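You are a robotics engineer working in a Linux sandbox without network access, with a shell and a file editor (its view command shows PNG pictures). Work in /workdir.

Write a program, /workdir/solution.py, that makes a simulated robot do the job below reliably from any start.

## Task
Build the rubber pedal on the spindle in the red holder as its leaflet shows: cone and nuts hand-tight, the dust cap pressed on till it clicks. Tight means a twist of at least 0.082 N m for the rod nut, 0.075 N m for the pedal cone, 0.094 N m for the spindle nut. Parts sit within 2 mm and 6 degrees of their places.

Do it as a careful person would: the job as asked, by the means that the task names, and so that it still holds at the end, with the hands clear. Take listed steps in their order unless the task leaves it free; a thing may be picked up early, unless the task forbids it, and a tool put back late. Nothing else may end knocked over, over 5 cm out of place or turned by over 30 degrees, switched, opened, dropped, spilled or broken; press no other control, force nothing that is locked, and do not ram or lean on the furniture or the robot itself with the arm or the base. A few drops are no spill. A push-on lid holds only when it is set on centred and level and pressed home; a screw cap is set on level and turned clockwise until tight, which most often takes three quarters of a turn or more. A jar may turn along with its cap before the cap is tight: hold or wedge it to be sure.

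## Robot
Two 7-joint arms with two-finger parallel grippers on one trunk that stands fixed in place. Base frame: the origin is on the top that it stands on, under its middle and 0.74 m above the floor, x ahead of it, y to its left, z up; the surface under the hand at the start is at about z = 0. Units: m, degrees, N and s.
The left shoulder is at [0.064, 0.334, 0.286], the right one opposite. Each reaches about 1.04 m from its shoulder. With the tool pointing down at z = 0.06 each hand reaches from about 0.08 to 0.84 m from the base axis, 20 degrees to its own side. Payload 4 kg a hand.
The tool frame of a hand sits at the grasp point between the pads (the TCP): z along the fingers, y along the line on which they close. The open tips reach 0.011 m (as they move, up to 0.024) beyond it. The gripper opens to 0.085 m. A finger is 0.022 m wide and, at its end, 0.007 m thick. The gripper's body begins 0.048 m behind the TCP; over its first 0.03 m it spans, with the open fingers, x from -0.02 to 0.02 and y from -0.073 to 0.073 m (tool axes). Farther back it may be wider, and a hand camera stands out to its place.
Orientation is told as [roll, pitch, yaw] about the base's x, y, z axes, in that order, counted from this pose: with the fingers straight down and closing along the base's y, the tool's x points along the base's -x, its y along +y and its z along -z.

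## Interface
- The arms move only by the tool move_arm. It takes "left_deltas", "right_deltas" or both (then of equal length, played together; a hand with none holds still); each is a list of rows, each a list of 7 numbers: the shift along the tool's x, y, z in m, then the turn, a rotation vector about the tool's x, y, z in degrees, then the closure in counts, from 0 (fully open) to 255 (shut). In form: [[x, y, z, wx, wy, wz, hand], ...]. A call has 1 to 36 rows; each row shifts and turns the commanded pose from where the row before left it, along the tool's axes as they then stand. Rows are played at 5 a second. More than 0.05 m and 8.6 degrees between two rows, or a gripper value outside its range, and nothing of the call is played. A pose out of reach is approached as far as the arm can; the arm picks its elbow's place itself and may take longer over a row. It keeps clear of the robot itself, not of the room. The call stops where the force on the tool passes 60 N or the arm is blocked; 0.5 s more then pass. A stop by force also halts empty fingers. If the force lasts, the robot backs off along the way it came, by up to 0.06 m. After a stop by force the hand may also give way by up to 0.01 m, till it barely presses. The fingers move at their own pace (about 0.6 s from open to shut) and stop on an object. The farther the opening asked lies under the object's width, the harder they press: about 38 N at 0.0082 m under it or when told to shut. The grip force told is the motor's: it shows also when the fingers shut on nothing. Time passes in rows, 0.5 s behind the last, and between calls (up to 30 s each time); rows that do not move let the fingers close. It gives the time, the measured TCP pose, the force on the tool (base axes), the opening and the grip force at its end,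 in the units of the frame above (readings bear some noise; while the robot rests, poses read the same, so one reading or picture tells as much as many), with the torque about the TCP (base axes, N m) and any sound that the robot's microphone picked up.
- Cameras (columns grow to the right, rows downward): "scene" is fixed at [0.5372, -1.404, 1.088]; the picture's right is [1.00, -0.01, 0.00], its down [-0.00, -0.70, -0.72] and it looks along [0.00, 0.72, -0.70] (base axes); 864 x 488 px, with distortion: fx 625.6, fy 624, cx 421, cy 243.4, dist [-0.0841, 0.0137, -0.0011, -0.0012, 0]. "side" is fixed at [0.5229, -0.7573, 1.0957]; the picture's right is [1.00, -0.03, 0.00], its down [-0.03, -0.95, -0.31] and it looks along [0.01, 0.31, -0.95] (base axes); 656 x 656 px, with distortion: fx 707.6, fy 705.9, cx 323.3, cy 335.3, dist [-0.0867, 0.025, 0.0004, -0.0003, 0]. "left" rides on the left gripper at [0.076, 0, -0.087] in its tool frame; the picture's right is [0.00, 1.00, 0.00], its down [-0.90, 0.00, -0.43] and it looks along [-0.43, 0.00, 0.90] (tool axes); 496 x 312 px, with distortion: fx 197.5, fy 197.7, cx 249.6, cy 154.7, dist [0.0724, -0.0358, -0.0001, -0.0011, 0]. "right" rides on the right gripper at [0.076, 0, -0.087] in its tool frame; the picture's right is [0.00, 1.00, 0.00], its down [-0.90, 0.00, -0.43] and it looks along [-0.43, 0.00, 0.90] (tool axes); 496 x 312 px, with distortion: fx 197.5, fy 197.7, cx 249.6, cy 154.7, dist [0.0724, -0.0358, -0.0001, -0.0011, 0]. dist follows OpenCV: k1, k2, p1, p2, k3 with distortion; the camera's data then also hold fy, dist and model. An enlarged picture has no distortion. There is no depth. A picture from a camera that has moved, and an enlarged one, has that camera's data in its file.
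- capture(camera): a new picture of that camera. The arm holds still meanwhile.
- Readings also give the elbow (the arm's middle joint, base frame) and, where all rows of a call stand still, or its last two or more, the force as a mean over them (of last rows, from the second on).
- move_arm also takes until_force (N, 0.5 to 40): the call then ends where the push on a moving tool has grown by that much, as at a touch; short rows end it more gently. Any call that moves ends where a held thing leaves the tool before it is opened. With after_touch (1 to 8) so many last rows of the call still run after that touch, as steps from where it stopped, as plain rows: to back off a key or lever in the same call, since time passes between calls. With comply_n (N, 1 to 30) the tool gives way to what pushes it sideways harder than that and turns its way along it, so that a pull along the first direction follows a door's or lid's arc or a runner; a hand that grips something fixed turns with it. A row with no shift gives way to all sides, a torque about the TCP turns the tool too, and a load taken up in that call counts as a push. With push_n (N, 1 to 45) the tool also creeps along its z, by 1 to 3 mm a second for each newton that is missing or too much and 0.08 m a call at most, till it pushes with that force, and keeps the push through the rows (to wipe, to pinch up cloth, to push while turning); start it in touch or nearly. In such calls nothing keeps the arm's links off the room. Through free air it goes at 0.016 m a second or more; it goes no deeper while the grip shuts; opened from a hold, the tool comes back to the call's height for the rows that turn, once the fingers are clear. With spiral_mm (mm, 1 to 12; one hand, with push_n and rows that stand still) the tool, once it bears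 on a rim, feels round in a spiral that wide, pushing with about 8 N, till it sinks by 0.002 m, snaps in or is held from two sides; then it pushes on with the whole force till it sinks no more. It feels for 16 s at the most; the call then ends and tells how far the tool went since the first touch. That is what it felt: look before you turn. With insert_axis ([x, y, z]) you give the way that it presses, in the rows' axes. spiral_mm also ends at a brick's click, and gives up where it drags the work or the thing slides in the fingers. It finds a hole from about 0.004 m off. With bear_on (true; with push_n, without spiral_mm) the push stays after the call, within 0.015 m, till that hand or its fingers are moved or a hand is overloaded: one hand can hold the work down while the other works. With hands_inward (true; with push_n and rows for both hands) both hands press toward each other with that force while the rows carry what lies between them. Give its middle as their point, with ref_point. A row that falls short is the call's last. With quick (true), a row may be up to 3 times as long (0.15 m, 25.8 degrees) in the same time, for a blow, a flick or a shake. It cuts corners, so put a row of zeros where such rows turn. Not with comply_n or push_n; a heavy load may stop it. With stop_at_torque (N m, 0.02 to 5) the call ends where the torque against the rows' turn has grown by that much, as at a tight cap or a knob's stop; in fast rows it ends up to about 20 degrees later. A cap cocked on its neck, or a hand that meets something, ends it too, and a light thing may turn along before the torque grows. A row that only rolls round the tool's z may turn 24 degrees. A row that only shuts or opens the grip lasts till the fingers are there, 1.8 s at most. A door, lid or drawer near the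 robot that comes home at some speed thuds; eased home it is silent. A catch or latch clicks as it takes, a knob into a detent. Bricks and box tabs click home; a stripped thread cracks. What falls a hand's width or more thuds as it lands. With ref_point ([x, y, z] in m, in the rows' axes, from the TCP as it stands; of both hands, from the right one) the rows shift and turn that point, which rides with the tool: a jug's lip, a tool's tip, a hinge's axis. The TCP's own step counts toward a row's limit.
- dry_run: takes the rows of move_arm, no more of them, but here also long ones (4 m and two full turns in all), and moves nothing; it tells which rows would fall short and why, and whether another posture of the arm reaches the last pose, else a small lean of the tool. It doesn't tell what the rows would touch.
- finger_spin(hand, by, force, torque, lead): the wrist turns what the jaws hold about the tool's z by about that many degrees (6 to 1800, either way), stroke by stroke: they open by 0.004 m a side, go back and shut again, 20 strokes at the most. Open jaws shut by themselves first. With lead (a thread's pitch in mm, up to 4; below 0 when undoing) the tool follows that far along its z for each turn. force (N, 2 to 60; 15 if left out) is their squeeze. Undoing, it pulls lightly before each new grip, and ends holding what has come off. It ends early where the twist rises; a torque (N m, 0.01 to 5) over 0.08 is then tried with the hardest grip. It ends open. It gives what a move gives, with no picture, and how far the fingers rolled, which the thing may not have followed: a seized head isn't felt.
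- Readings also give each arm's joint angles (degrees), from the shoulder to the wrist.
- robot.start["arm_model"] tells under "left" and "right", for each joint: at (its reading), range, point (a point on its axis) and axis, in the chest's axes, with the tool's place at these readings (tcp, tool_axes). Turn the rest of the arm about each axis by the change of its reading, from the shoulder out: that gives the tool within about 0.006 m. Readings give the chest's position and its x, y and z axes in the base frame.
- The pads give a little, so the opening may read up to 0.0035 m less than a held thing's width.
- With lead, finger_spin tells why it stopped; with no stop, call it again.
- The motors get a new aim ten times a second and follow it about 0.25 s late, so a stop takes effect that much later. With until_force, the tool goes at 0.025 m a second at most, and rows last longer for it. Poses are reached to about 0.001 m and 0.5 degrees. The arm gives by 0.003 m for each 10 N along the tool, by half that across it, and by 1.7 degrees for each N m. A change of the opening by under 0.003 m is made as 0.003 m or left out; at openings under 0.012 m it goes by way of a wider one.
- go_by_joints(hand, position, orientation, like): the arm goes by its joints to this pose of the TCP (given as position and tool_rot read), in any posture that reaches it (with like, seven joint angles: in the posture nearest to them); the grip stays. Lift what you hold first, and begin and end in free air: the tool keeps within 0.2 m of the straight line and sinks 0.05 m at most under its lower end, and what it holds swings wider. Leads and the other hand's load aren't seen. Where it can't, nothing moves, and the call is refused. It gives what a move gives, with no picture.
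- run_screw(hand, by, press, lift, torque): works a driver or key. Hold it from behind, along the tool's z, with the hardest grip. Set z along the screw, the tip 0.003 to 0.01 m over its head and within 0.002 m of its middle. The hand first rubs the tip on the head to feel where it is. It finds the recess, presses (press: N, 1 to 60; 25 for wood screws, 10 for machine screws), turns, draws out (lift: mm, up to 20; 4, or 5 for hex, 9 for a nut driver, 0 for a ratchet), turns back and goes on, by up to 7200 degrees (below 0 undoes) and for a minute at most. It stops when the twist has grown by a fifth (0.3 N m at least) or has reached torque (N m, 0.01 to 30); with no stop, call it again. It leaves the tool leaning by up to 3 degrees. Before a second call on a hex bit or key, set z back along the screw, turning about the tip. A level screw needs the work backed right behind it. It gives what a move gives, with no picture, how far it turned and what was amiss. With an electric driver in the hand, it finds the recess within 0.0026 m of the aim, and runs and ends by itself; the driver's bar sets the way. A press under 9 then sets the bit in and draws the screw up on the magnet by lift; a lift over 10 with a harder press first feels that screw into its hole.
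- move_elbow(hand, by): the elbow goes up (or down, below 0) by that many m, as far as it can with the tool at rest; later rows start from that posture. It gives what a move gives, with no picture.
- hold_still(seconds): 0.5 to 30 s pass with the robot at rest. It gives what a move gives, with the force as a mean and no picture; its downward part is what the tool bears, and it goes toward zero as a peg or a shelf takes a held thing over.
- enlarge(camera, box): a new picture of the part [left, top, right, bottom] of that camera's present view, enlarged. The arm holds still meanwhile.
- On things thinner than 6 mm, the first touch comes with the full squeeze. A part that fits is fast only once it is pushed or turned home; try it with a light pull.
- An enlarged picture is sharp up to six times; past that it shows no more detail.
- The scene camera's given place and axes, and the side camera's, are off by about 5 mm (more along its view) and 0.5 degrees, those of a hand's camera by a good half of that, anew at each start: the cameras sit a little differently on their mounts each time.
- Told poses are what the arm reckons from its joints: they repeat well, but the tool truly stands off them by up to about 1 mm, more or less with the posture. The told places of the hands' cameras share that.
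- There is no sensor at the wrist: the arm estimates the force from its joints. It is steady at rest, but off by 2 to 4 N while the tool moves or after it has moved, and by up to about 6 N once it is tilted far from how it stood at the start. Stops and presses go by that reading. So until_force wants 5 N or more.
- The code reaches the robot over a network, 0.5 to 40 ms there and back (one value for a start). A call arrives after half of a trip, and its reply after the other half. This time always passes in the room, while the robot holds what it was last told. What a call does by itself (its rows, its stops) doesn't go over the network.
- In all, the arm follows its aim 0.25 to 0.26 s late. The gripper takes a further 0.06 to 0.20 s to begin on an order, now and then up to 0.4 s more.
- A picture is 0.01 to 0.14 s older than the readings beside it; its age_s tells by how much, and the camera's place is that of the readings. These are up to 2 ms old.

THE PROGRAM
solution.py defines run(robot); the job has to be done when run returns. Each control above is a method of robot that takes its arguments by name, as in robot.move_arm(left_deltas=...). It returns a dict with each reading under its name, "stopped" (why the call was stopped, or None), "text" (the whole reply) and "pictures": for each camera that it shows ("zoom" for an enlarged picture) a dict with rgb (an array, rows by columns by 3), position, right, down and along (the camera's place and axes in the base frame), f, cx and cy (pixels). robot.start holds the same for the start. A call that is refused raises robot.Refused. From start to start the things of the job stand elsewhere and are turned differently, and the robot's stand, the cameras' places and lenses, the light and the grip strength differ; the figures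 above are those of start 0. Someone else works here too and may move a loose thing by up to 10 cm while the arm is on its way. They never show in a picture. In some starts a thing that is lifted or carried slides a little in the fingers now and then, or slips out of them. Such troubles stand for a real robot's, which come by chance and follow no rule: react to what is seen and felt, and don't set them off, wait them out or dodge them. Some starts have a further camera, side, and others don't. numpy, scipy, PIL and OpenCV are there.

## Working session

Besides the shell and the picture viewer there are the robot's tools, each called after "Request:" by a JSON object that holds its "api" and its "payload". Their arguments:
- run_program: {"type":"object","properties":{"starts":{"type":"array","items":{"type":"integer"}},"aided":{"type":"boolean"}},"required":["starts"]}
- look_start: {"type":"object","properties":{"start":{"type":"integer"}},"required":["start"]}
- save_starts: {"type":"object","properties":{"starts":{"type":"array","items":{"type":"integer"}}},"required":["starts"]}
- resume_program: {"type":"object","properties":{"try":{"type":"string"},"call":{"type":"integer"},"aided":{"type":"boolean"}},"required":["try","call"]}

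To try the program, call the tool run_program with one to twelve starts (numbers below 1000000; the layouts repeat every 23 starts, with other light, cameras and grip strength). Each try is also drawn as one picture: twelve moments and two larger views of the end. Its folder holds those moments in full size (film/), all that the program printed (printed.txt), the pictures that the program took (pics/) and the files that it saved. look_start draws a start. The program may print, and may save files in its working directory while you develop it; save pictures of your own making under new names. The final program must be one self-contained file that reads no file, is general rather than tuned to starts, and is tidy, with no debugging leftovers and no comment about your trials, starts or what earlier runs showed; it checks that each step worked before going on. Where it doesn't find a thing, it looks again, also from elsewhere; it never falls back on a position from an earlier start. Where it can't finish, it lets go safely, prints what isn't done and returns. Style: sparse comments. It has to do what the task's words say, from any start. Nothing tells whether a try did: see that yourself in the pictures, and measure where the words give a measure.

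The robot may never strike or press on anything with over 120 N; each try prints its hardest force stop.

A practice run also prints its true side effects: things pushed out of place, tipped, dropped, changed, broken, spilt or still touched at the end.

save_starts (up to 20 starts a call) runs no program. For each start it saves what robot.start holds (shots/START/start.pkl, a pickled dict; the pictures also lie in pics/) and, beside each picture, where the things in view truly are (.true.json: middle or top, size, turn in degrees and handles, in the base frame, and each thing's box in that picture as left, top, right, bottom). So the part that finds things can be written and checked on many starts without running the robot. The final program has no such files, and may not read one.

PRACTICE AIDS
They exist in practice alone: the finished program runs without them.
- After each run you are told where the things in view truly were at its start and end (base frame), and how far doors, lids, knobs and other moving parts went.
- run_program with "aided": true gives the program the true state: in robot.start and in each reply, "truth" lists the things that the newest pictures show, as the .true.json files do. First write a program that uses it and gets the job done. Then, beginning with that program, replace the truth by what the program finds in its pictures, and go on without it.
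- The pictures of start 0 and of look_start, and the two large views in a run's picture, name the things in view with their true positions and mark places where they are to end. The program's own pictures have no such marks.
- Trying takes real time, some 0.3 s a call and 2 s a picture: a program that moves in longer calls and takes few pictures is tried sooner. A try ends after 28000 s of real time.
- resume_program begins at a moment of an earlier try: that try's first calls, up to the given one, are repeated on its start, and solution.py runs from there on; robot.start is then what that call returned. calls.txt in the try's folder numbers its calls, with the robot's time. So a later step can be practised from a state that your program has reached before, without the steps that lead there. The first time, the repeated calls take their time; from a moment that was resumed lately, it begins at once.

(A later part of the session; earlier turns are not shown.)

```bash
cd /workdir && cat src/b_vision.py src/c_space.py
```

```text
# Cameras and edge models. A model is an array of rows: a point on an edge, then the edge's direction.

def circle(radius, z, centre=(0, 0), n=40):
    a = 2 * np.pi * (np.arange(n) + 0.5) / n
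    c, s = np.cos(a), np.sin(a)
    return np.c_[centre[0] + radius * c, centre[1] + radius * s, np.full(n, float(z)), -s, c, np.zeros(n)]


def line(a, b, n=8, margin=0.12):
    a, b = vec(*a), vec(*b)
    return np.c_[a + (b - a) * np.linspace(margin, 1 - margin, n)[:, None], np.tile((b - a) / np.linalg.norm(b - a), (n, 1))]


def polygon(corners, z, spacing=1.5):
    sides = zip(corners, np.roll(corners, -1, 0))
    return np.vstack([line([*a, z], [*b, z], int(np.clip(np.linalg.norm(np.subtract(a, b)) / spacing, 2, 16)))
                      for a, b in sides])


def mirrored(half, z, spacing=1.5):
    return polygon(half + [(x, -y) for x, y in half[::-1]], z, spacing)


def hexagon(flats, z, centre=(0, 0)):
    return polygon([centre + flats / 3 ** 0.5 * toward(a)[:2] for a in range(30, 390, 60)], z, 1.1)


def oblong(x, y, z, spacing=1.5):
    return polygon([(-x, -y), (x, -y), (x, y), (-x, y)], z, spacing)


def flanks(eye, radius, low, high, centre=(0, 0), n=10):
    """The two outlines of an upright cylinder as seen from eye."""
    away = eye[:2] - centre
    spread = np.degrees(np.arccos(min(1., radius / (np.linalg.norm(away) + 1e-9))))
    if spread < 65:
        return np.zeros((0, 6))
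    feet = [centre + radius * toward(bearing(away) + s * spread)[:2] for s in (-1, 1)]
    return np.vstack([line([*f, low], [*f, high], n) for f in feet])


def placed(model, pose):
    return np.c_[pose(model[:, :3]), model[:, 3:] @ pose.R.T]


def sample(image, uv):
    flat = np.asarray(uv, np.float32).reshape(-1, uv.shape[-2], 2)
    out = cv2.remap(image, flat[..., 0], flat[..., 1], cv2.INTER_LINEAR, borderMode=cv2.BORDER_REPLICATE)
    return out.reshape(uv.shape[:-1] + image.shape[2:])


def tone(rgb):
    """The logarithms of the brightness, and of red and of blue over green."""
    r, g, b = np.moveaxis(np.log(rgb + 4.), -1, 0)
    return np.stack([(r + g + b) / 3, r - g, b - g], -1)


def edge_field(image, floor):
    """Edge directions as doubled angles, with a length near 1 wherever the contrast is well over floor."""
    gx, gy = (cv2.Sobel(image, cv2.CV_32F, *d, scale=1 / 8) for d in ((1, 0), (0, 1)))
    xx, yy, xy = (cv2.transform(product, np.ones((1, 3))) for product in (gx * gx, gy * gy, gx * gy))
    return np.dstack([xx - yy, 2 * xy]) / (xx + yy + floor ** 2)[..., None]


class View:
    """An undistorted picture with its camera's pose (x right, y down, z along)."""

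    def __init__(self, picture, correction):
        self.rgb, self.f, self.centre = picture['rgb'], picture['f'], vec(picture['cx'], picture['cy'])
        self.image = cv2.GaussianBlur(self.rgb.astype(np.float32), (0, 0), 0.8)
        self.size = vec(*self.rgb.shape[1::-1])
        u, _, vt = np.linalg.svd(np.c_[picture['right'], picture['down'], picture['along']])
        self.told = Pose(1000 * vec(*picture['position']), u @ vt)
        self.camera, self.fields = self.told @ correction, {}

    def project(self, points):
        d = (points - self.camera.p) @ self.camera.R
        return d[..., :2] / np.maximum(d[..., 2:], 1.) * self.f + self.centre

    def on_level(self, uv, z):
        x = (np.asarray(uv, float) - self.centre) / self.f
        ray = np.concatenate([x, np.ones_like(x[..., :1])], -1) @ self.camera.R.T
        return self.camera.p + ray * (z - self.camera.p[2]) / np.minimum(ray[..., 2:], -1e-3)

    def inside(self, uv, border=3):
        return np.all((uv > border) & (uv < self.size - 1 - border), -1)

    def tones(self, points):
        return tone(sample(self.image, self.project(points)))

    def trace(self, model):
        uv = self.project(model[..., :3])
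        along = self.project(model[..., :3] + 0.1 * model[..., 3:]) - uv
        return uv, along / (np.linalg.norm(along, axis=-1, keepdims=True) + 1e-9)

    def edges(self, model, reach):
        """The picture's edge next to each model point, the normals, and weights by contrast."""
        uv, along = self.trace(model)
        normal = along[:, ::-1] * [1, -1]
        k = np.arange(-reach - 1.5, reach + 1.6, 0.5)
        across = uv[:, None] + normal[:, None] * k[:, None]
        profile = sum(sample(self.image, across + s * along[:, None]) for s in (-1.5, 0, 1.5)) / 3
        slope, k = np.linalg.norm(profile[:, 4:] - profile[:, :-4], axis=2) / 2, k[2:-2]
        peak = (slope[:, 1:-1] >= slope[:, 2:]) & (slope[:, 1:-1] > slope[:, :-2])
        merit = peak * np.sqrt(slope[:, 1:-1]) * np.exp(-0.75 * (k[1:-1] / reach) ** 2)
        i, j = np.arange(len(uv)), merit.argmax(1) + 1
        a, b, c = slope[i, j - 1], slope[i, j], slope[i, j + 1]
        offset = k[j] + 0.5 * np.clip(0.5 * (a - c) / np.minimum(a - 2 * b + c, -1e-6), -1, 1)
        weight = peak.any(1) * np.clip((b - 2) / 5, 0, 1) * self.inside(uv)
        return uv + normal * offset[:, None], normal, weight

    def agreement(self, models, blur=1.):
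        """How well each of a stack of models lies on edges of the picture, 1 at best."""
        if blur not in self.fields:
            self.fields[blur] = edge_field(cv2.GaussianBlur(self.image, (0, 0), blur), 3. / (1 + blur / 2))
        uv, along = self.trace(models)
        doubled = np.stack([along[..., 1] ** 2 - along[..., 0] ** 2, -2 * along[..., 0] * along[..., 1]], -1)
        return ((sample(self.fields[blur], uv) * doubled).sum(-1) * self.inside(uv)).mean(-1)

    def top_down(self, frame, half, pixel):
        """The picture redrawn on the frame's level: the image, its mask and the place of each pixel."""
        x, y = np.meshgrid(*(steps(h, pixel) for h in half))
        places = frame(np.dstack([x, y, 0 * x]))
        uv = self.project(places)
        shrink = pixel * self.f / np.linalg.norm(self.camera.p - frame.p)
        image = cv2.GaussianBlur(self.image, (0, 0), shrink / 2) if shrink > 1.3 else self.image
        return sample(image, uv), self.inside(uv, 1), places

    def matches(self, model, frame, half, pixel, yaws, count=1):
        """The poses near the frame at which the top of the model lies best on edges, each with its score."""
        top = model[model[:, 2] == model[0, 2]]
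        n = int(np.ceil(np.linalg.norm(top[:, :2], axis=1).max() / pixel))
        image, mask, places = self.top_down(frame.moved(top[0, 2] * UP), np.add(half, n * pixel), pixel)
        field = np.float32(edge_field(cv2.GaussianBlur(image, (0, 0), 0.6), 2.5) * mask[..., None])
        scores = []
        for yaw in yaws:
            m = placed(top, Pose([0, 0, 0], about_z(yaw)))
            stencil = np.zeros((2 * n + 1, 2 * n + 1, 2), np.float32)
            cell = np.round(m[:, :2] / pixel).astype(int) + n
            np.add.at(stencil, (cell[:, 1], cell[:, 0]), np.c_[m[:, 4] ** 2 - m[:, 3] ** 2, -2 * m[:, 3] * m[:, 4]])
            scores.append(cv2.matchTemplate(field, stencil, cv2.TM_CCORR) / len(m))
        best, turns = np.max(scores, 0), np.argmax(scores, 0)
        peaks = sorted(zip(*np.nonzero((best == cv2.dilate(best, np.ones((n, n)))) & (best >= min(0.15, best.max())))), key=lambda i: -best[i])
        return [(Pose(places[i + n, j + n] - top[0, 2] * UP, frame.R @ about_z(yaws[turns[i, j]])), float(best[i, j]))
                for i, j in peaks[:count]]


def fit_edges(views, models_at, spread, reaches=(6, 4, 2.5, 2)):
    """Finds the x, zero to start with and of the given spread, that lays models_at(x) on the views' edges.

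    Returns x and the share of model points that lie on an edge.
    """
    spread = np.asarray(spread, float)
    x = np.zeros(len(spread))

    def misses(at, found):
        return np.concatenate([((v.project(m[:, :3]) - f[0]) * f[1]).sum(1) for v, m, f in zip(views, models_at(at), found)])

    for reach in reaches:
        found = [v.edges(m, reach) for v, m in zip(views, models_at(x))]
        contrast = np.concatenate([f[2] for f in found])
        r = misses(x, found)
        J = np.stack([(misses(x + 1e-3 * d, found) - r) / 1e-3 for d in np.eye(len(x))], 1)
        dx = np.zeros(len(x))
        for i in range(8):
            scale = max(reach * 0.7 ** i, 0.35 * reach)
            w = 0.3 * contrast / (1 + ((r + J @ dx) / scale) ** 2) ** 2
            dx = -np.linalg.solve(J.T @ (J * w[:, None]) + np.diag(spread ** -2.), J.T @ (w * r) + x / spread ** 2)
        x = x + dx
    return x, float(np.mean((contrast > 0.25) & (np.abs(misses(x, found)) < 1.2)))


def fit_pose(views, outline, start, spread, pivot=(0, 0, 0), reaches=(6, 4, 2.5, 2), axes=np.eye(3)):
    """Refines a pose. outline(eye) gives the model; spread limits the shifts along and turns about the axes."""
    models = [outline(start.inverse()(v.camera.p)) for v in views]
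    centre = start(pivot)

    def pose_at(x):
        return start.turned(axes @ x[3:], centre).moved(axes @ x[:3])

    x, share = fit_edges(views, lambda at: [placed(m, pose_at(at)) for m in models], np.maximum(spread, 1e-3), reaches)
    return pose_at(x), share


class Camera:
    """The camera on a hand."""

    def __init__(self, hand):
        self.hand, self.lens = hand, hand.robot.start['pictures'][hand.side]
        self.correction = Pose([0, 0, 0])
        self.told = hand.pose.inverse() @ View(self.lens, self.correction).told

    @property
    def mount(self):
        return self.told @ self.correction

    def pixel(self, tool, points):
        d = (tool @ self.mount).inverse()(points)
        x = d[..., :2] / np.maximum(d[..., 2:], 1.)
        r2 = np.minimum((x * x).sum(-1, keepdims=True), 2.)
        k = self.lens['dist']
        return x * (1 + k[0] * r2 + k[1] * r2 ** 2) * self.lens['f'] + [self.lens['cx'], self.lens['cy']]

    def look(self, points, margin=0., zoom=6.):
        """An enlarged picture that holds the points with a margin round them."""
        points = np.atleast_2d(points)
        size = vec(*self.lens['rgb'].shape[1::-1])
        uv = self.pixel(self.hand.pose, points)
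        extra = margin * self.lens['f'] / np.linalg.norm(self.hand.pose(self.mount.p) - points.mean(0))
        half = size / 2 * np.clip(((np.ptp(uv, axis=0) + 2 * extra) / size).max(), 1 / zoom, 1)
        middle = np.clip((uv.min(0) + uv.max(0)) / 2, half, size - half)
        return View(self.enlarged(middle, half), self.correction)

    def enlarged(self, middle, half):
        return self.hand.robot.enlarge(camera=self.hand.side, box=np.r_[middle - half, middle + half].tolist())['pictures']['zoom']

    def panorama(self, f=620.):
        """All that the camera sees ahead of the fingers, pieced together from six enlarged pictures."""
        size, centre = vec(*self.lens['rgb'].shape[1::-1]), f * vec(1.04, 0.73)
        canvas = np.zeros((int(0.8 * f), int(2.08 * f), 3), np.uint8)
        for middle in itertools.product((0.21, 0.79, 0.5), (0.41, 0.16)):
            tile = self.enlarged(size * middle, size * 0.16)
            scale = f / tile['f']
            shift = centre - scale * vec(tile['cx'], tile['cy'])
            cv2.warpAffine(tile['rgb'], np.c_[scale * np.eye(2), shift], canvas.shape[1::-1], canvas, borderMode=cv2.BORDER_TRANSPARENT)
        return View({**tile, 'rgb': canvas, 'f': f, 'cx': centre[0], 'cy': centre[1]}, self.correction)

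    def tool_for(self, eye, angles):
        R = attitude(angles)
        return Pose(eye - R @ self.mount.p, R)


# Room for the hand. The hand is a cloud of points, the things round it are rounded boxes.

def box_points(xs, ys, zs, spacing):
    axes = [np.linspace(a, b, int(np.ceil(abs(b - a) / spacing)) + 1) for a, b in (xs, ys, zs)]
    grid = np.stack(np.meshgrid(*axes, indexing='ij'), -1)
    shell = np.ones(grid.shape[:3], bool)
    shell[1:-1, 1:-1, 1:-1] = False
    return grid[shell]


BODY = np.vstack([box_points((-20, 20), (-24, 24), (-60, -60), 6),
                  box_points((68, 102), (-13, 13), (-115, -82), 12),
                  box_points((42, 82), (-50, 50), (-170, -126), 20),
                  box_points((-58, -34), (-18, 18), (-125, -84), 13),
                  *(circle(r, z, n=16)[:, :3] for r, z in ((36, -76), (39, -95), (40, -120), (46, -150), (46, -190),
                                                          (46, -240), (55, -290)))])


def finger_points(gap):
    tip, points = tip_reach(gap), []
    for back in (0, 3, 7, 12, 17, 22, 27, 32, 37, 43, 50, 57):
        wide = np.interp(back, [20, 22, 37, 43], [11, 13.5, 13.5, 19.5])
        outer = np.interp(back, [15, 17, 37, 46], [7.5, 14, 14, 31])
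        points.append(box_points((-wide, wide), (gap / 2, gap / 2 + outer), (tip - back, tip - back), 5.6 + back / 10))
    for z in (-92, -76, -59, -42):
        outer = np.interp(z, [-76, tip - 48], [np.interp(gap, [0, 85], [63, 74]), gap / 2 + 31])
        points.append(box_points((-12, 12), (outer - 24, outer), (z, z), 24))
    points = np.vstack(points)
    return np.vstack([points, points * [1, -1, 1]])


def solids(pose, *shapes):
    """Rows for Space. A shape is (x, y, half length, half width, rounding, low, high) in the frame of pose."""
    return [[*pose([x, y, (low + high) / 2]), *pose.R.ravel(), a, b, (high - low) / 2, r] for x, y, a, b, r, low, high in shapes]


def distances(points, rows):
    """From each solid to each point, below zero inside."""
    local = np.abs((points - rows[:, None, :3]) @ rows[:, 3:12].reshape(-1, 3, 3)) - rows[:, None, 12:15]
    side = np.hypot(*np.maximum(local[..., :2], 0).transpose(2, 0, 1)) + np.minimum(local[..., :2].max(2), 0) - rows[:, 15:]
    end = local[..., 2]
    return np.hypot(np.maximum(side, 0), np.maximum(end, 0)) + np.minimum(np.maximum(side, end), 0)


class Space:
    """Tells where the hand, at some opening and perhaps with a load, is clear of the solids and the bench."""

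    def __init__(self, hand, rows, gap, load=np.zeros((0, 3))):
        self.hand, self.rows, self.cloud = hand, np.reshape(rows, (-1, 16)), np.vstack([finger_points(gap), BODY, load])
        self.extent = np.linalg.norm(self.rows[:, 12:15], axis=1) + self.rows[:, 15]

    def clearance(self, tool, enough=25.):
        points = tool(self.cloud)
        outside = np.maximum(points.min(0) - self.rows[:, :3], self.rows[:, :3] - points.max(0))
        near = self.rows[np.linalg.norm(np.maximum(outside, 0), axis=1) < self.extent + enough]
        forearm = np.linspace(tool([0, 0, -WRIST_TO_TCP]), self.hand.posture(tool)[3], 4)
        return min(distances(points, near).min(initial=enough), distances(forearm, self.rows).min() - 55, tool(BODY)[:, 2].min())

    def lowest(self, tool):
        return tool(self.cloud)[:, 2].min()

    def between(self, a, b):
        first, last = self.hand.unwound(a), self.hand.unwound(b)
        n = int(np.ceil((np.linalg.norm(b.p - a.p) + 2 * np.linalg.norm(last - first)) / 12)) + 1
        return [Pose(a.p + (b.p - a.p) * s, attitude(first + (last - first) * s)) for s in np.linspace(0, 1, n + 1)[1:]]

    def passable(self, path, want):
        """Whether the way is in reach and keeps its distance, which near its ends may be as small as it is there."""
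        ends = [(end, min(self.clearance(end), self.lowest(end)) - 1) for end in (path[0], path[-1])]
        poses = [pose for a, b in zip(path, path[1:]) for pose in self.between(a, b)]
        spans = [self.hand.posture(end)[0] for end, _ in ends]
        if not all(self.hand.reaches(pose, min(0, 728 - max(spans))) for pose in poses):
            return False
        for pose in poses[3::4] + poses:
            need = min(want, *(room + 0.15 * np.linalg.norm((pose.p - end.p)[:2]) for end, room in ends))
            if min(self.clearance(pose), self.lowest(pose)) < need:
                return False
        return True

    def raised(self, pose, level, angles=None):
        """The pose with its lowest point lifted to level, drawn in toward the shoulder as far as the reach asks."""
        pose = Pose(pose.p, pose.R if angles is None else attitude(angles))
        pose = pose.moved(UP * max(0., level - self.lowest(pose)))
        inward = -toward(bearing(pose([0, 0, -WRIST_TO_TCP]) - self.hand.shoulder))
        for _ in range(80):
            if self.hand.posture(pose)[0] < 725:
                break
            pose = pose.moved(4 * inward)
        return pose

    def way(self, start, goal, floor=105.):
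        """The poses of a free way, which crosses the bench no lower than floor; none if there is no such way."""
        apart = goal.p - start.p
        for want, erect in ((18, False), (18, True), (9, False), (9, True)):
            if min(self.lowest(start), self.lowest(goal)) > floor or np.linalg.norm(apart[:2]) < 25:
                if self.passable([start, goal], want):
                    return [goal]
            for sideways, level in itertools.product((0, -90, 90, -180, 180), (floor, 165, 215, 290)):
                first, last = (self.hand.unwound(end) * [1, not erect, 1] for end in (start, goal))
                a, b = self.raised(start, level, first), self.raised(goal, level, last)
                middle = Pose((a.p + b.p) / 2 + sideways * toward(bearing(apart) + 90), attitude((first + last) / 2))
                path = [a, self.raised(middle, level), b]
                path = [start, start.moved(25 * UP), *path, goal.moved(25 * UP), goal] if erect else [start, *path, goal]
                if self.passable(path, want):
                    return path[1:]
        return []
```

```bash
cd /workdir && cat src/d_parts.py src/e_bench.py
```

```text
# The parts. Each has its origin in the middle of its underside.

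UPRIGHT = Pose([0, 0, 0])
ROD, SPINDLE_TOP, ROD_TOP = 29., 139.5, 83.
BOLTS = np.array([(x, y, 11.3) for x in (-49., 49.) for y in (-27., 27.)])
BOLT_HEADS = np.vstack([hexagon(9.85, bolt[2], bolt[:2]) for bolt in BOLTS])
HOLDER_SHAPES = [(0, 0, 57, 35, 0, 0, 11.5), (0, 0, 13, 13, 0, 0, 30), (0, 0, 0, 0, 4, 0, SPINDLE_TOP),
                 *((x, 0, 6, 19, 0, 0, 37) for x in (-ROD, ROD)),
                 *((x, y, 6, 2.5, 0, 0, 47) for x in (-ROD, ROD) for y in (-16.5, 16.5))]
PLATE = polygon([side * (vec(ROD, 0) + 13.2 * toward(a)[:2]) for side in (1, -1) for a in range(-90, 91, 30)], 3, 2.)


def foot(top, eye):
    """The lower edge of the sides under an anticlockwise top edge, where they face the eye."""
    sight = eye - top[:, :3]
    facing = sight[:, 0] * top[:, 4] - sight[:, 1] * top[:, 3] > 0.2 * np.abs(sight[:, 2])
    return top[facing] * [1, 1, 0, 1, 1, 1]


def uprights(corners, height, eye, n=12):
    """The upright edges of a box that the eye sees."""
    corners = np.array(corners, float)
    along, sight = np.roll(corners, -1, 0) - corners, eye - np.c_[corners, np.full(len(corners), height)]
    along /= np.linalg.norm(along, axis=1, keepdims=True)
    facing = sight[:, 0] * along[:, 1] - sight[:, 1] * along[:, 0] > 0.1 * np.abs(sight[:, 2])
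    seen = corners[facing | np.roll(facing, 1)]
    return np.vstack([np.zeros((0, 6))] + [line([*c, 0], [*c, height], n, 0.05) for c in seen])


def round_outline(height, radius, *inner):
    def outline(eye):
        top = circle(radius, height, n=48)
        steep = np.linalg.norm(eye[:2]) < 0.15 * (eye[2] - height) + radius
        sides = [] if steep or height < 5 else [flanks(eye, radius, 0, height, n=int(height / 2.5))]
        return np.vstack([top, *(circle(r, height, n=28) for r in inner), foot(top, eye), *sides])
    return outline


def nut_outline(flats, hole, height):
    return lambda eye: np.vstack([hexagon(flats, height), circle(hole, height, n=20), foot(hexagon(flats, height), eye)])


def tip_outline(radius, flat, height, centre=(0, 0)):
    """The chamfered end of the spindle or of a rod."""
    def outline(eye):
        rim = circle(radius, height - radius + flat, centre, 32)
        far = (rim[:, :2] - centre) @ (eye[:2] - centre) < 0.2 * radius * (eye[2] - height)
        return np.vstack([circle(flat, height, centre, 24), rim[far]])
    return outline


def cap_outline(eye):
    shoulder = circle(14.7, 27.3, n=48)
    return np.vstack([circle(13.6, 29.85, n=64), shoulder[shoulder[:, :2] @ eye[:2] > 5 * eye[2]]])


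def inner_plate_outline(eye):
    return np.vstack([PLATE, circle(4.65, 3, n=24)])


def outer_plate_outline(eye):
    return np.vstack([PLATE, circle(9.15, 3, n=32), circle(3.3, 3, (-ROD, 0), 16), circle(3.3, 3, (ROD, 0), 16)])


def block_top_outline(eye):
    return mirrored([(-12, -12.3), (13, -12.3), (13, -8), (6, -8)], 66, 1.2)


def block_outline(eye):
    corners = [(-12, -12.3), (13, -12.3), (13, 12.3), (-12, 12.3)]
    return np.vstack([block_top_outline(eye), circle(3.35, 66, n=24), uprights(corners, 66, eye),
                      foot(polygon(corners, 66, 2.), eye)])


def reflector_outline(eye):
    corners = [(-1.65, -7.25), (1.65, -7.25), (1.65, 7.25), (-1.65, 7.25)]
    top = polygon(corners, 50.3, 0.9)
    return np.vstack([top, uprights(corners, 50.3, eye), foot(top, eye)])


def rods_outline(eye):
    return np.vstack([ROD_END(eye - [x, 0, 0]) + [x, 0, 0, 0, 0, 0] for x in (-ROD, ROD)])


SPINDLE, ROD_END = tip_outline(4, 2.6, SPINDLE_TOP), tip_outline(3, 1.7, ROD_TOP)


class Kind:
    """What the parts of one name have in common.

    face: points on its top, and tone: their tone less the bench's. rest: the height of the underside as the part is
    laid out. period: the turn after which it looks the same, 0 if round. holds: each a heading in its frame, the width
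    across it there, and how awkward that is. pinch: the height where the pads bear. depth: how far they reach below that.
    """
    tilts, ways = range(0, 70, 5), [UPRIGHT]

    def __init__(self, name, outline, shapes, face, tone, rest, period, holds, pinch, depth):
        self.name, self.outline, self.shapes, self.face, self.tone = name, outline, shapes, face[:, :3], tone
        self.rest, self.period, self.holds, self.pinch, self.depth = rest, period, holds, pinch, depth
        self.turns = steps(30 if period == 60 else 6 * bool(period), 6)
        self.height, self.upright = max(shape[6] for shape in shapes), self
        self.hull = np.vstack([circle(r + 1e-3, z, (x + i * a, y + j * b), 8 if r else 1)[:, :3]
                               for x, y, a, b, r, low, high in shapes for z in np.linspace(low, high, 2 + int((high - low) / 12))
                               for i in np.linspace(-1, 1, 1 + int(np.ceil(a / 5))) for j in np.linspace(-1, 1, 1 + int(np.ceil(b / 5)))])


def round_kind(name, radius, height, inner, tone, rest, pinch, depth, outline=None):
    return Kind(name, outline or round_outline(height, radius, *inner), [(0, 0, 0, 0, radius, 0, height)],
                circle((radius + inner[-1]) / 2, height), tone, rest, 0, [(a, 2 * radius, 0) for a in range(0, 360, 5)], pinch, depth)


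def nut_kind(name, flats, hole, height, tone):
    holds = [(a, flats, 0) if a % 60 == 30 else (a, 1.13 * flats, 30) for a in range(0, 360, 5)]
    return Kind(name, nut_outline(flats, hole, height), [(0, 0, 0, 0, flats / 3 ** 0.5, 0, height)],
                circle((flats / 2 + hole) / 2 + 0.2, height), tone, 0, 60, holds, height / 2 + 1, height / 2 - 1)


class Fallen(Kind):
    """How a part looks on its side, with its middle over the origin and its axis along x.

    ways: the poses that the part itself may have in that frame, one for each end that may be its top.
    """
    tilts = range(-40, 60, 5)

    def __init__(self, upright, edges, width, thick, tone, period=180, down=0):
        x, y = upright.height / 2, width / 2
        super().__init__(upright.name, lambda eye: edges, [(0, 0, x, y, 0, 0, thick)], oblong(x / 2, y / 2, thick, 3), tone,
                         0, period, [(0, width, 0), (180, width, 0)], thick / 2, 6)
        self.upright = upright
        self.ways = [Pose(thick / 2 * UP - x * toward(end), about_z(end) @ turn([0, 90, 0]) @ about_z(-down))
                     for end in range(0, 360, period)]


STEEL, BLACK = (0.35, 0.23, 0.12), (-0.55, 0.2, 0.16)
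SEAL = round_kind('dust seal', 12, 4, [6.1, 7], (0.07, 0.85, -0.52), 19, 2, 4.5)
RACE = round_kind('ball race', 10.3, 3.2, [6.5], (0.18, 0.38, -0.19), 19, 2, 4.5)
WASHER = round_kind('brass washer', 8.7, 2, [4.7], (0, 0.47, -0.7), 19, 1, 2.5)
BARREL = round_kind('barrel', 8.3, 66, [5.75], STEEL, 0, 56, 12)
CUP = round_kind('race cup', 12.6, 11, [11.6], (-0.27, 0.68, -0.34), 0, 8, 3.5)
CONE = round_kind('cone', 9.4, 13.5, [4.6], BLACK, 0, 9, 4)
CAP = round_kind('dust cap', 14.7, 32, [0], STEEL, 0, 21, 7, cap_outline)
ROD_NUT = nut_kind('rod nut', 11.7, 3.35, 8, STEEL)
SPINDLE_NUT = nut_kind('spindle nut', 13, 4.75, 6.9, BLACK)
INNER_PLATE = Kind('inner plate', inner_plate_outline,
                   [(0, 0, ROD, 0, 13.2, 0, 3), (-ROD, 0, 0, 0, 3, 0, ROD_TOP), (ROD, 0, 0, 0, 3, 0, ROD_TOP)],
                   oblong(20, 9, 3, 5), STEEL, 3.7, 180, [(90, 64, 0), (270, 64, 0)], 71, 12)
OUTER_PLATE = Kind('outer plate', outer_plate_outline, [(0, 0, ROD, 0, 13.2, 0, 3)],
                   oblong(20, 11, 3, 5), STEEL, 12, 180, [(0, 26.4, 0), (180, 26.4, 0)], 1.5, 4.5)
BLOCK = Kind('tread block', block_outline, [(0.5, 0, 12.5, 12, 0, 0, 66)],
             oblong(4.7, 9, 66, 3), BLACK, 0, 360, [(0, 24, 0), (180, 24, 0)], 56, 12)
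REFLECTOR = Kind('reflector', reflector_outline, [(0, 0, 1.7, 7.3, 0, 0, 50.5)], oblong(0.5, 6, 50.3), (0.24, 0.63, -0.58),
                 5, 180, [(0, 14.7, 0), (180, 14.7, 0), (90, 3.4, 40), (270, 3.4, 40)], 45, 7)
ORANGE = (0, 0.7, -0.68)
CONE_SIDE = mirrored([(-6.7, -6.2), (-3.5, -6.2), (-3.5, -9.4), (6.7, -9.4)], 9.4)
FALLEN = [Fallen(BARREL, oblong(33, 6.3, 15), 16.6, 16.6, STEEL), Fallen(CAP, oblong(15, 11.5, 26), 29.4, 29.4, STEEL),
          Fallen(BLOCK, oblong(33, 12.25, 24.5), 24.5, 24.5, BLACK), Fallen(CONE, CONE_SIDE, 18.8, 18.8, BLACK, 360),
          Fallen(REFLECTOR, oblong(25.25, 7.3, 3.4), 14.7, 3.4, ORANGE),
          Fallen(REFLECTOR, oblong(25.25, 1.7, 14.6), 3.4, 14.6, ORANGE, down=90)]
KIT = {SEAL: 1, RACE: 2, INNER_PLATE: 1, BARREL: 1, BLOCK: 2, REFLECTOR: 2, OUTER_PLATE: 1, ROD_NUT: 2, CUP: 1, CONE: 1,
       WASHER: 1, SPINDLE_NUT: 1, CAP: 1}
PEG = [(0, 0, 0, 0, 32, -19, -10), (0, 0, 0, 0, 4, -10, 5)]
SUPPORTS = {SEAL: PEG, RACE: PEG, WASHER: PEG, REFLECTOR: [(0, 0, 26, 19, 0, -5, 17)],
            OUTER_PLATE: [(x, 0, 4, 22, 0, -12, -0.5) for x in (-15.7, 15.7)]}


class Part:
    def __init__(self, kind):
        self.kind, self.pose, self.seat, self.support = kind, None, None, []
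        self.lost, self.fitted = True, False

    def lay(self, pose):
        """Notes where the part lies loose. Its stand, if it is on one, stays there once the part is taken."""
        self.pose, self.lost = pose, False
        if self.kind in SUPPORTS and pose.p[2] > self.kind.rest - 3:
            self.support = solids(pose, *SUPPORTS[self.kind])

    @property
    def top(self):
        return self.pose([0, 0, self.kind.height])

    def solids(self):
        return [] if self.lost else solids(self.pose, *self.kind.shapes)


def search(view, outline, starts, shifts, blur):
    """The best of the poses under any of the shifts, and how well it lies on the picture's edges."""
    found = []
    for start in starts:
        model = placed(outline(start.inverse()(view.camera.p)), start)
        scores = view.agreement(model + np.pad(shifts, ((0, 0), (0, 3)))[:, None], blur)
        found.append((start.moved(shifts[scores.argmax()]), float(scores.max())))
    return max(found, key=lambda f: f[1])


def spot(view, outline, start, half, spread, turns=(0,)):
    """Finds a thing that stands within half of where it is expected; returns its pose and the share of it on edges."""
    pixel = np.linalg.norm(view.camera.p - start.p) / view.f
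    step = max(2 * pixel, half / 16)
    starts = [Pose(start.p, start.R @ about_z(angle)) for angle in turns]
    pose, _ = search(view, outline, starts, lattice(steps(half, step), steps(half, step), [0]), 0.7 * step / pixel)
    return fit_pose([view], outline, pose, spread, reaches=(4, 3, 2.5, 2))


class Bench:
    """Knows what stands where, and takes the hand round it."""

    def __init__(self, robot):
        self.robot, self.hand = robot, Hand(robot, 'right')
        self.camera = Camera(self.hand)
        self.parts = [Part(kind) for kind, count in KIT.items() for _ in range(count)]
        self.scenery = {}
        self.holder = self.held = self.grip = None

    def obstacles(self, without=()):
        rows = [row for group in [*self.scenery.values(), *(part.support for part in self.parts)] for row in group]
        return rows + [row for part in self.parts if part is not self.held and part not in without for row in part.solids()]

    def hidden(self, points, eye, without=()):
        """Which of the points lie behind something as seen from the eye."""
        sight = (eye - points) / np.linalg.norm(eye - points, axis=1, keepdims=True)
        rays = points[:, None] + sight[:, None] * np.arange(2, min(260, np.linalg.norm(eye - points[0])), 2.5)[:, None]
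        rows = np.array(self.obstacles(without))
        rows = rows[distances(rays.mean(0), rows).min(1) < np.linalg.norm(np.ptp(points, axis=0)) + 3]
        return (distances(rays.reshape(-1, 3), rows) < 0).any(0).reshape(len(points), -1).any(1)

    def visible(self, outline, pose, without):
        """The outline of a thing near pose, less what other things hide of it."""
        def trimmed(eye):
            model = outline(eye)
            shown = ~self.hidden(pose(model[:, :3]), pose(eye), without)
            return model[shown] if shown.sum() > 11 else model
        return trimmed

    def space(self):
        load = self.grip(self.held.kind.hull) if self.held else np.zeros((0, 3))
        return Space(self.hand, self.obstacles(), self.hand.gap, load)

    def travel(self, goal):
        way = self.space().way(self.hand.pose, goal)
        if not way:
            raise Trouble('there is no free way for the hand')
        self.hand.move(*way, step=22 if self.held else 40)
        self.hand.raise_elbow()

    def rise(self, level=160.):
        """Draws the hand straight up until it is clear of the pedal."""
        tool = self.space().raised(self.hand.pose, level)
        self.hand.shift((tool.p[2] - self.hand.pose.p[2]) * UP, 8)

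    def set_gap(self, gap):
        """Opens or shuts the empty hand, higher up if the fingers would meet something on their way."""
        hand, rows = self.hand, self.obstacles()
        if min(Space(hand, rows, between).clearance(hand.pose) for between in np.linspace(hand.gap, gap, 5)) < 8:
            self.rise(175.)
        hand.grip(gap)

    def untwist(self):
        """Working close in can flip the shoulder over, which leaves its joints near their limits."""
        if abs(self.hand.joints[0]) > 100:
            self.travel(Pose(self.hand.shoulder + [315, 0, 110], attitude([0, 0, 0])))
            self.hand.unflip()

    def overlook(self, point, distance, heading=None, aside=(0, 0, 0), without=()):
        """Brings the camera as nearly over the point as the reach and the room allow."""
        space, ahead = self.space(), bearing(point - self.hand.shoulder)
        heading = ahead if heading is None else ahead + wrap(heading - ahead)
        options = sorted(itertools.product((0, 40, 80, 130, 200), (0, 45, -45), (0, 40, 80, 130), (0, 15, 30, 45), steps(150, 30)),
                         key=lambda o: o[0] + abs(o[1]) / 9 + o[2] + o[3] + abs(ahead + o[4] - heading) / 3)
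        for back, way, higher, tilt, side in options:
            eye = point + aside + (distance + higher) * UP - back * toward(ahead + way)
            tool = self.camera.tool_for(eye, [ahead + side, tilt, 0])
            if self.hand.reaches(tool, 6) and self.sees(tool, point) and min(space.clearance(tool), space.lowest(tool) - 50) > 19:
                if not self.hidden(point[None] + 5 * UP, eye, without)[0]:
                    return self.travel(tool)
        raise Trouble('a place cannot be looked at')

    def sees(self, tool, points, border=0.12):
        u, v = (self.camera.pixel(tool, points) / self.camera.lens['rgb'].shape[1::-1]).T
        return np.all((np.abs(u - 0.5) < 0.47 - border) & (border < v) & (v < 0.64 - border))

    def park_left_hand(self):
        left = Hand(self.robot, 'left')
        out = toward(bearing(left.pose.p - left.shoulder))
        left.play(left.rows(left.shoulder * [1, 1, 0] + 200 * out + 500 * UP, left.angles, 40))

    def find_holder(self):
        """Looks over the bench for a red thing with the holder's four bolts."""
        for ahead, out in ((-10, 500), (20, 450), (-40, 450), (0, 620)):
            eye = self.hand.shoulder * [1, 1, 0] + out * toward(ahead) + 480 * UP
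            self.hand.move(self.camera.tool_for(eye, [ahead, 15 + (out > 600) * 25, 0]))
            self.hand.raise_elbow()
            below = Pose(eye * [1, 1, 0] + 90 * toward(ahead))
            image, mask, places = self.camera.look(self.hand.pose([0, 0, 300]), 1000).top_down(below, (400, 400), 2.)
            r, g, b = image.transpose(2, 0, 1)
            red = cv2.morphologyEx(np.uint8(mask & (r > 1.5 * g) & (g < 1.35 * b) & (r > 40)), cv2.MORPH_CLOSE, np.ones((5, 5)))
            count, labels = cv2.connectedComponents(red)
            middles = [places[labels == k].mean(0) for k in range(1, count) if 900 < (labels == k).sum() < 3500]
            found = [self.camera.look(m, 90).matches(BOLT_HEADS, Pose(m), (25, 25), 0.8, steps(90, 2))[0] for m in middles]
            pose, score = max(found, key=lambda f: f[1], default=(None, 0))
            if score > 0.6:
                outward = pose.R[:, 1] @ (pose.p - self.hand.shoulder) > 0
                self.holder = Pose(pose.p, pose.R @ about_z(0 if outward else 180))
                self.scenery['holder'] = solids(self.holder, *HOLDER_SHAPES)
                return
        raise Trouble('the red holder was not found')

    def calibrate(self):
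        """Finds how the camera sits on the hand, and where the holder is, from views all round the holder."""
        sightings, mounts, ahead = [], [], bearing(self.holder.p - self.hand.shoulder)
        for side, tilt, out, z in ((-110, 0, 30, 265), (-100, 30, 0, 300), (-50, 0, 60, 265), (-10, 30, -40, 300),
                                   (0, 0, 0, 290), (50, 0, 50, 265), (70, 25, 0, 320), (100, 0, 30, 290)):
            tool = self.camera.tool_for(self.holder.p + out * toward(ahead + side) + z * UP, [ahead + side, tilt, 0])
            if not self.hand.reaches(tool) or self.space().clearance(tool) < 12:
                continue
            self.travel(tool)
            view = self.camera.look(self.holder(BOLTS), 14)
            mounts.append(self.hand.pose.inverse() @ view.told)
            pose, _ = view.matches(BOLT_HEADS, self.holder, (14, 14), 0.5, steps(3, 1.5))[0]
            pose, share = fit_pose([view], lambda eye: BOLT_HEADS, pose, [2, 2, 4, 2, 2, 2], BOLTS.mean(0))
            if share < 0.6:
                continue
            sightings += [(view, bolt, view.project(pose(bolt))) for bolt in BOLTS]
            foot = Pose(pose.p, self.holder.R)
            view = self.camera.look(foot(SPINDLE_TOP * UP), 11)
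            pose, share = spot(view, SPINDLE, foot, 4, [1, 1, 1, 0, 0, 0])
            if share > 0.5:
                sightings.append((view, SPINDLE_TOP * UP, view.project(pose(SPINDLE_TOP * UP))))
        if len(sightings) < 16:
            raise Trouble('the holder was not seen well enough')

        def unknowns(x):
            return Pose(x[:3], turn(x[3:6])), Pose(self.holder.p + x[6:9], about_z(self.holder.yaw + x[9]))

        def misses(x):
            correction, holder = unknowns(x)
            out = []
            for view, point, pixel in sightings:
                view.camera = view.told @ correction
                out.append((view.project(holder(point)) - pixel) / view.f * np.linalg.norm(holder(point) - view.camera.p))
            return np.r_[np.ravel(out) / 0.25, x / [3, 3, 3, 0.4, 0.4, 0.4, 10, 10, 0.3, 3]]

        self.camera.told = Pose(np.mean([m.p for m in mounts], 0), Rotation.from_matrix([m.R for m in mounts]).mean().as_matrix())
        self.camera.correction, self.holder = unknowns(least_squares(misses, np.zeros(10), loss='soft_l1').x)
        self.scenery['holder'] = solids(self.holder, *HOLDER_SHAPES)
```

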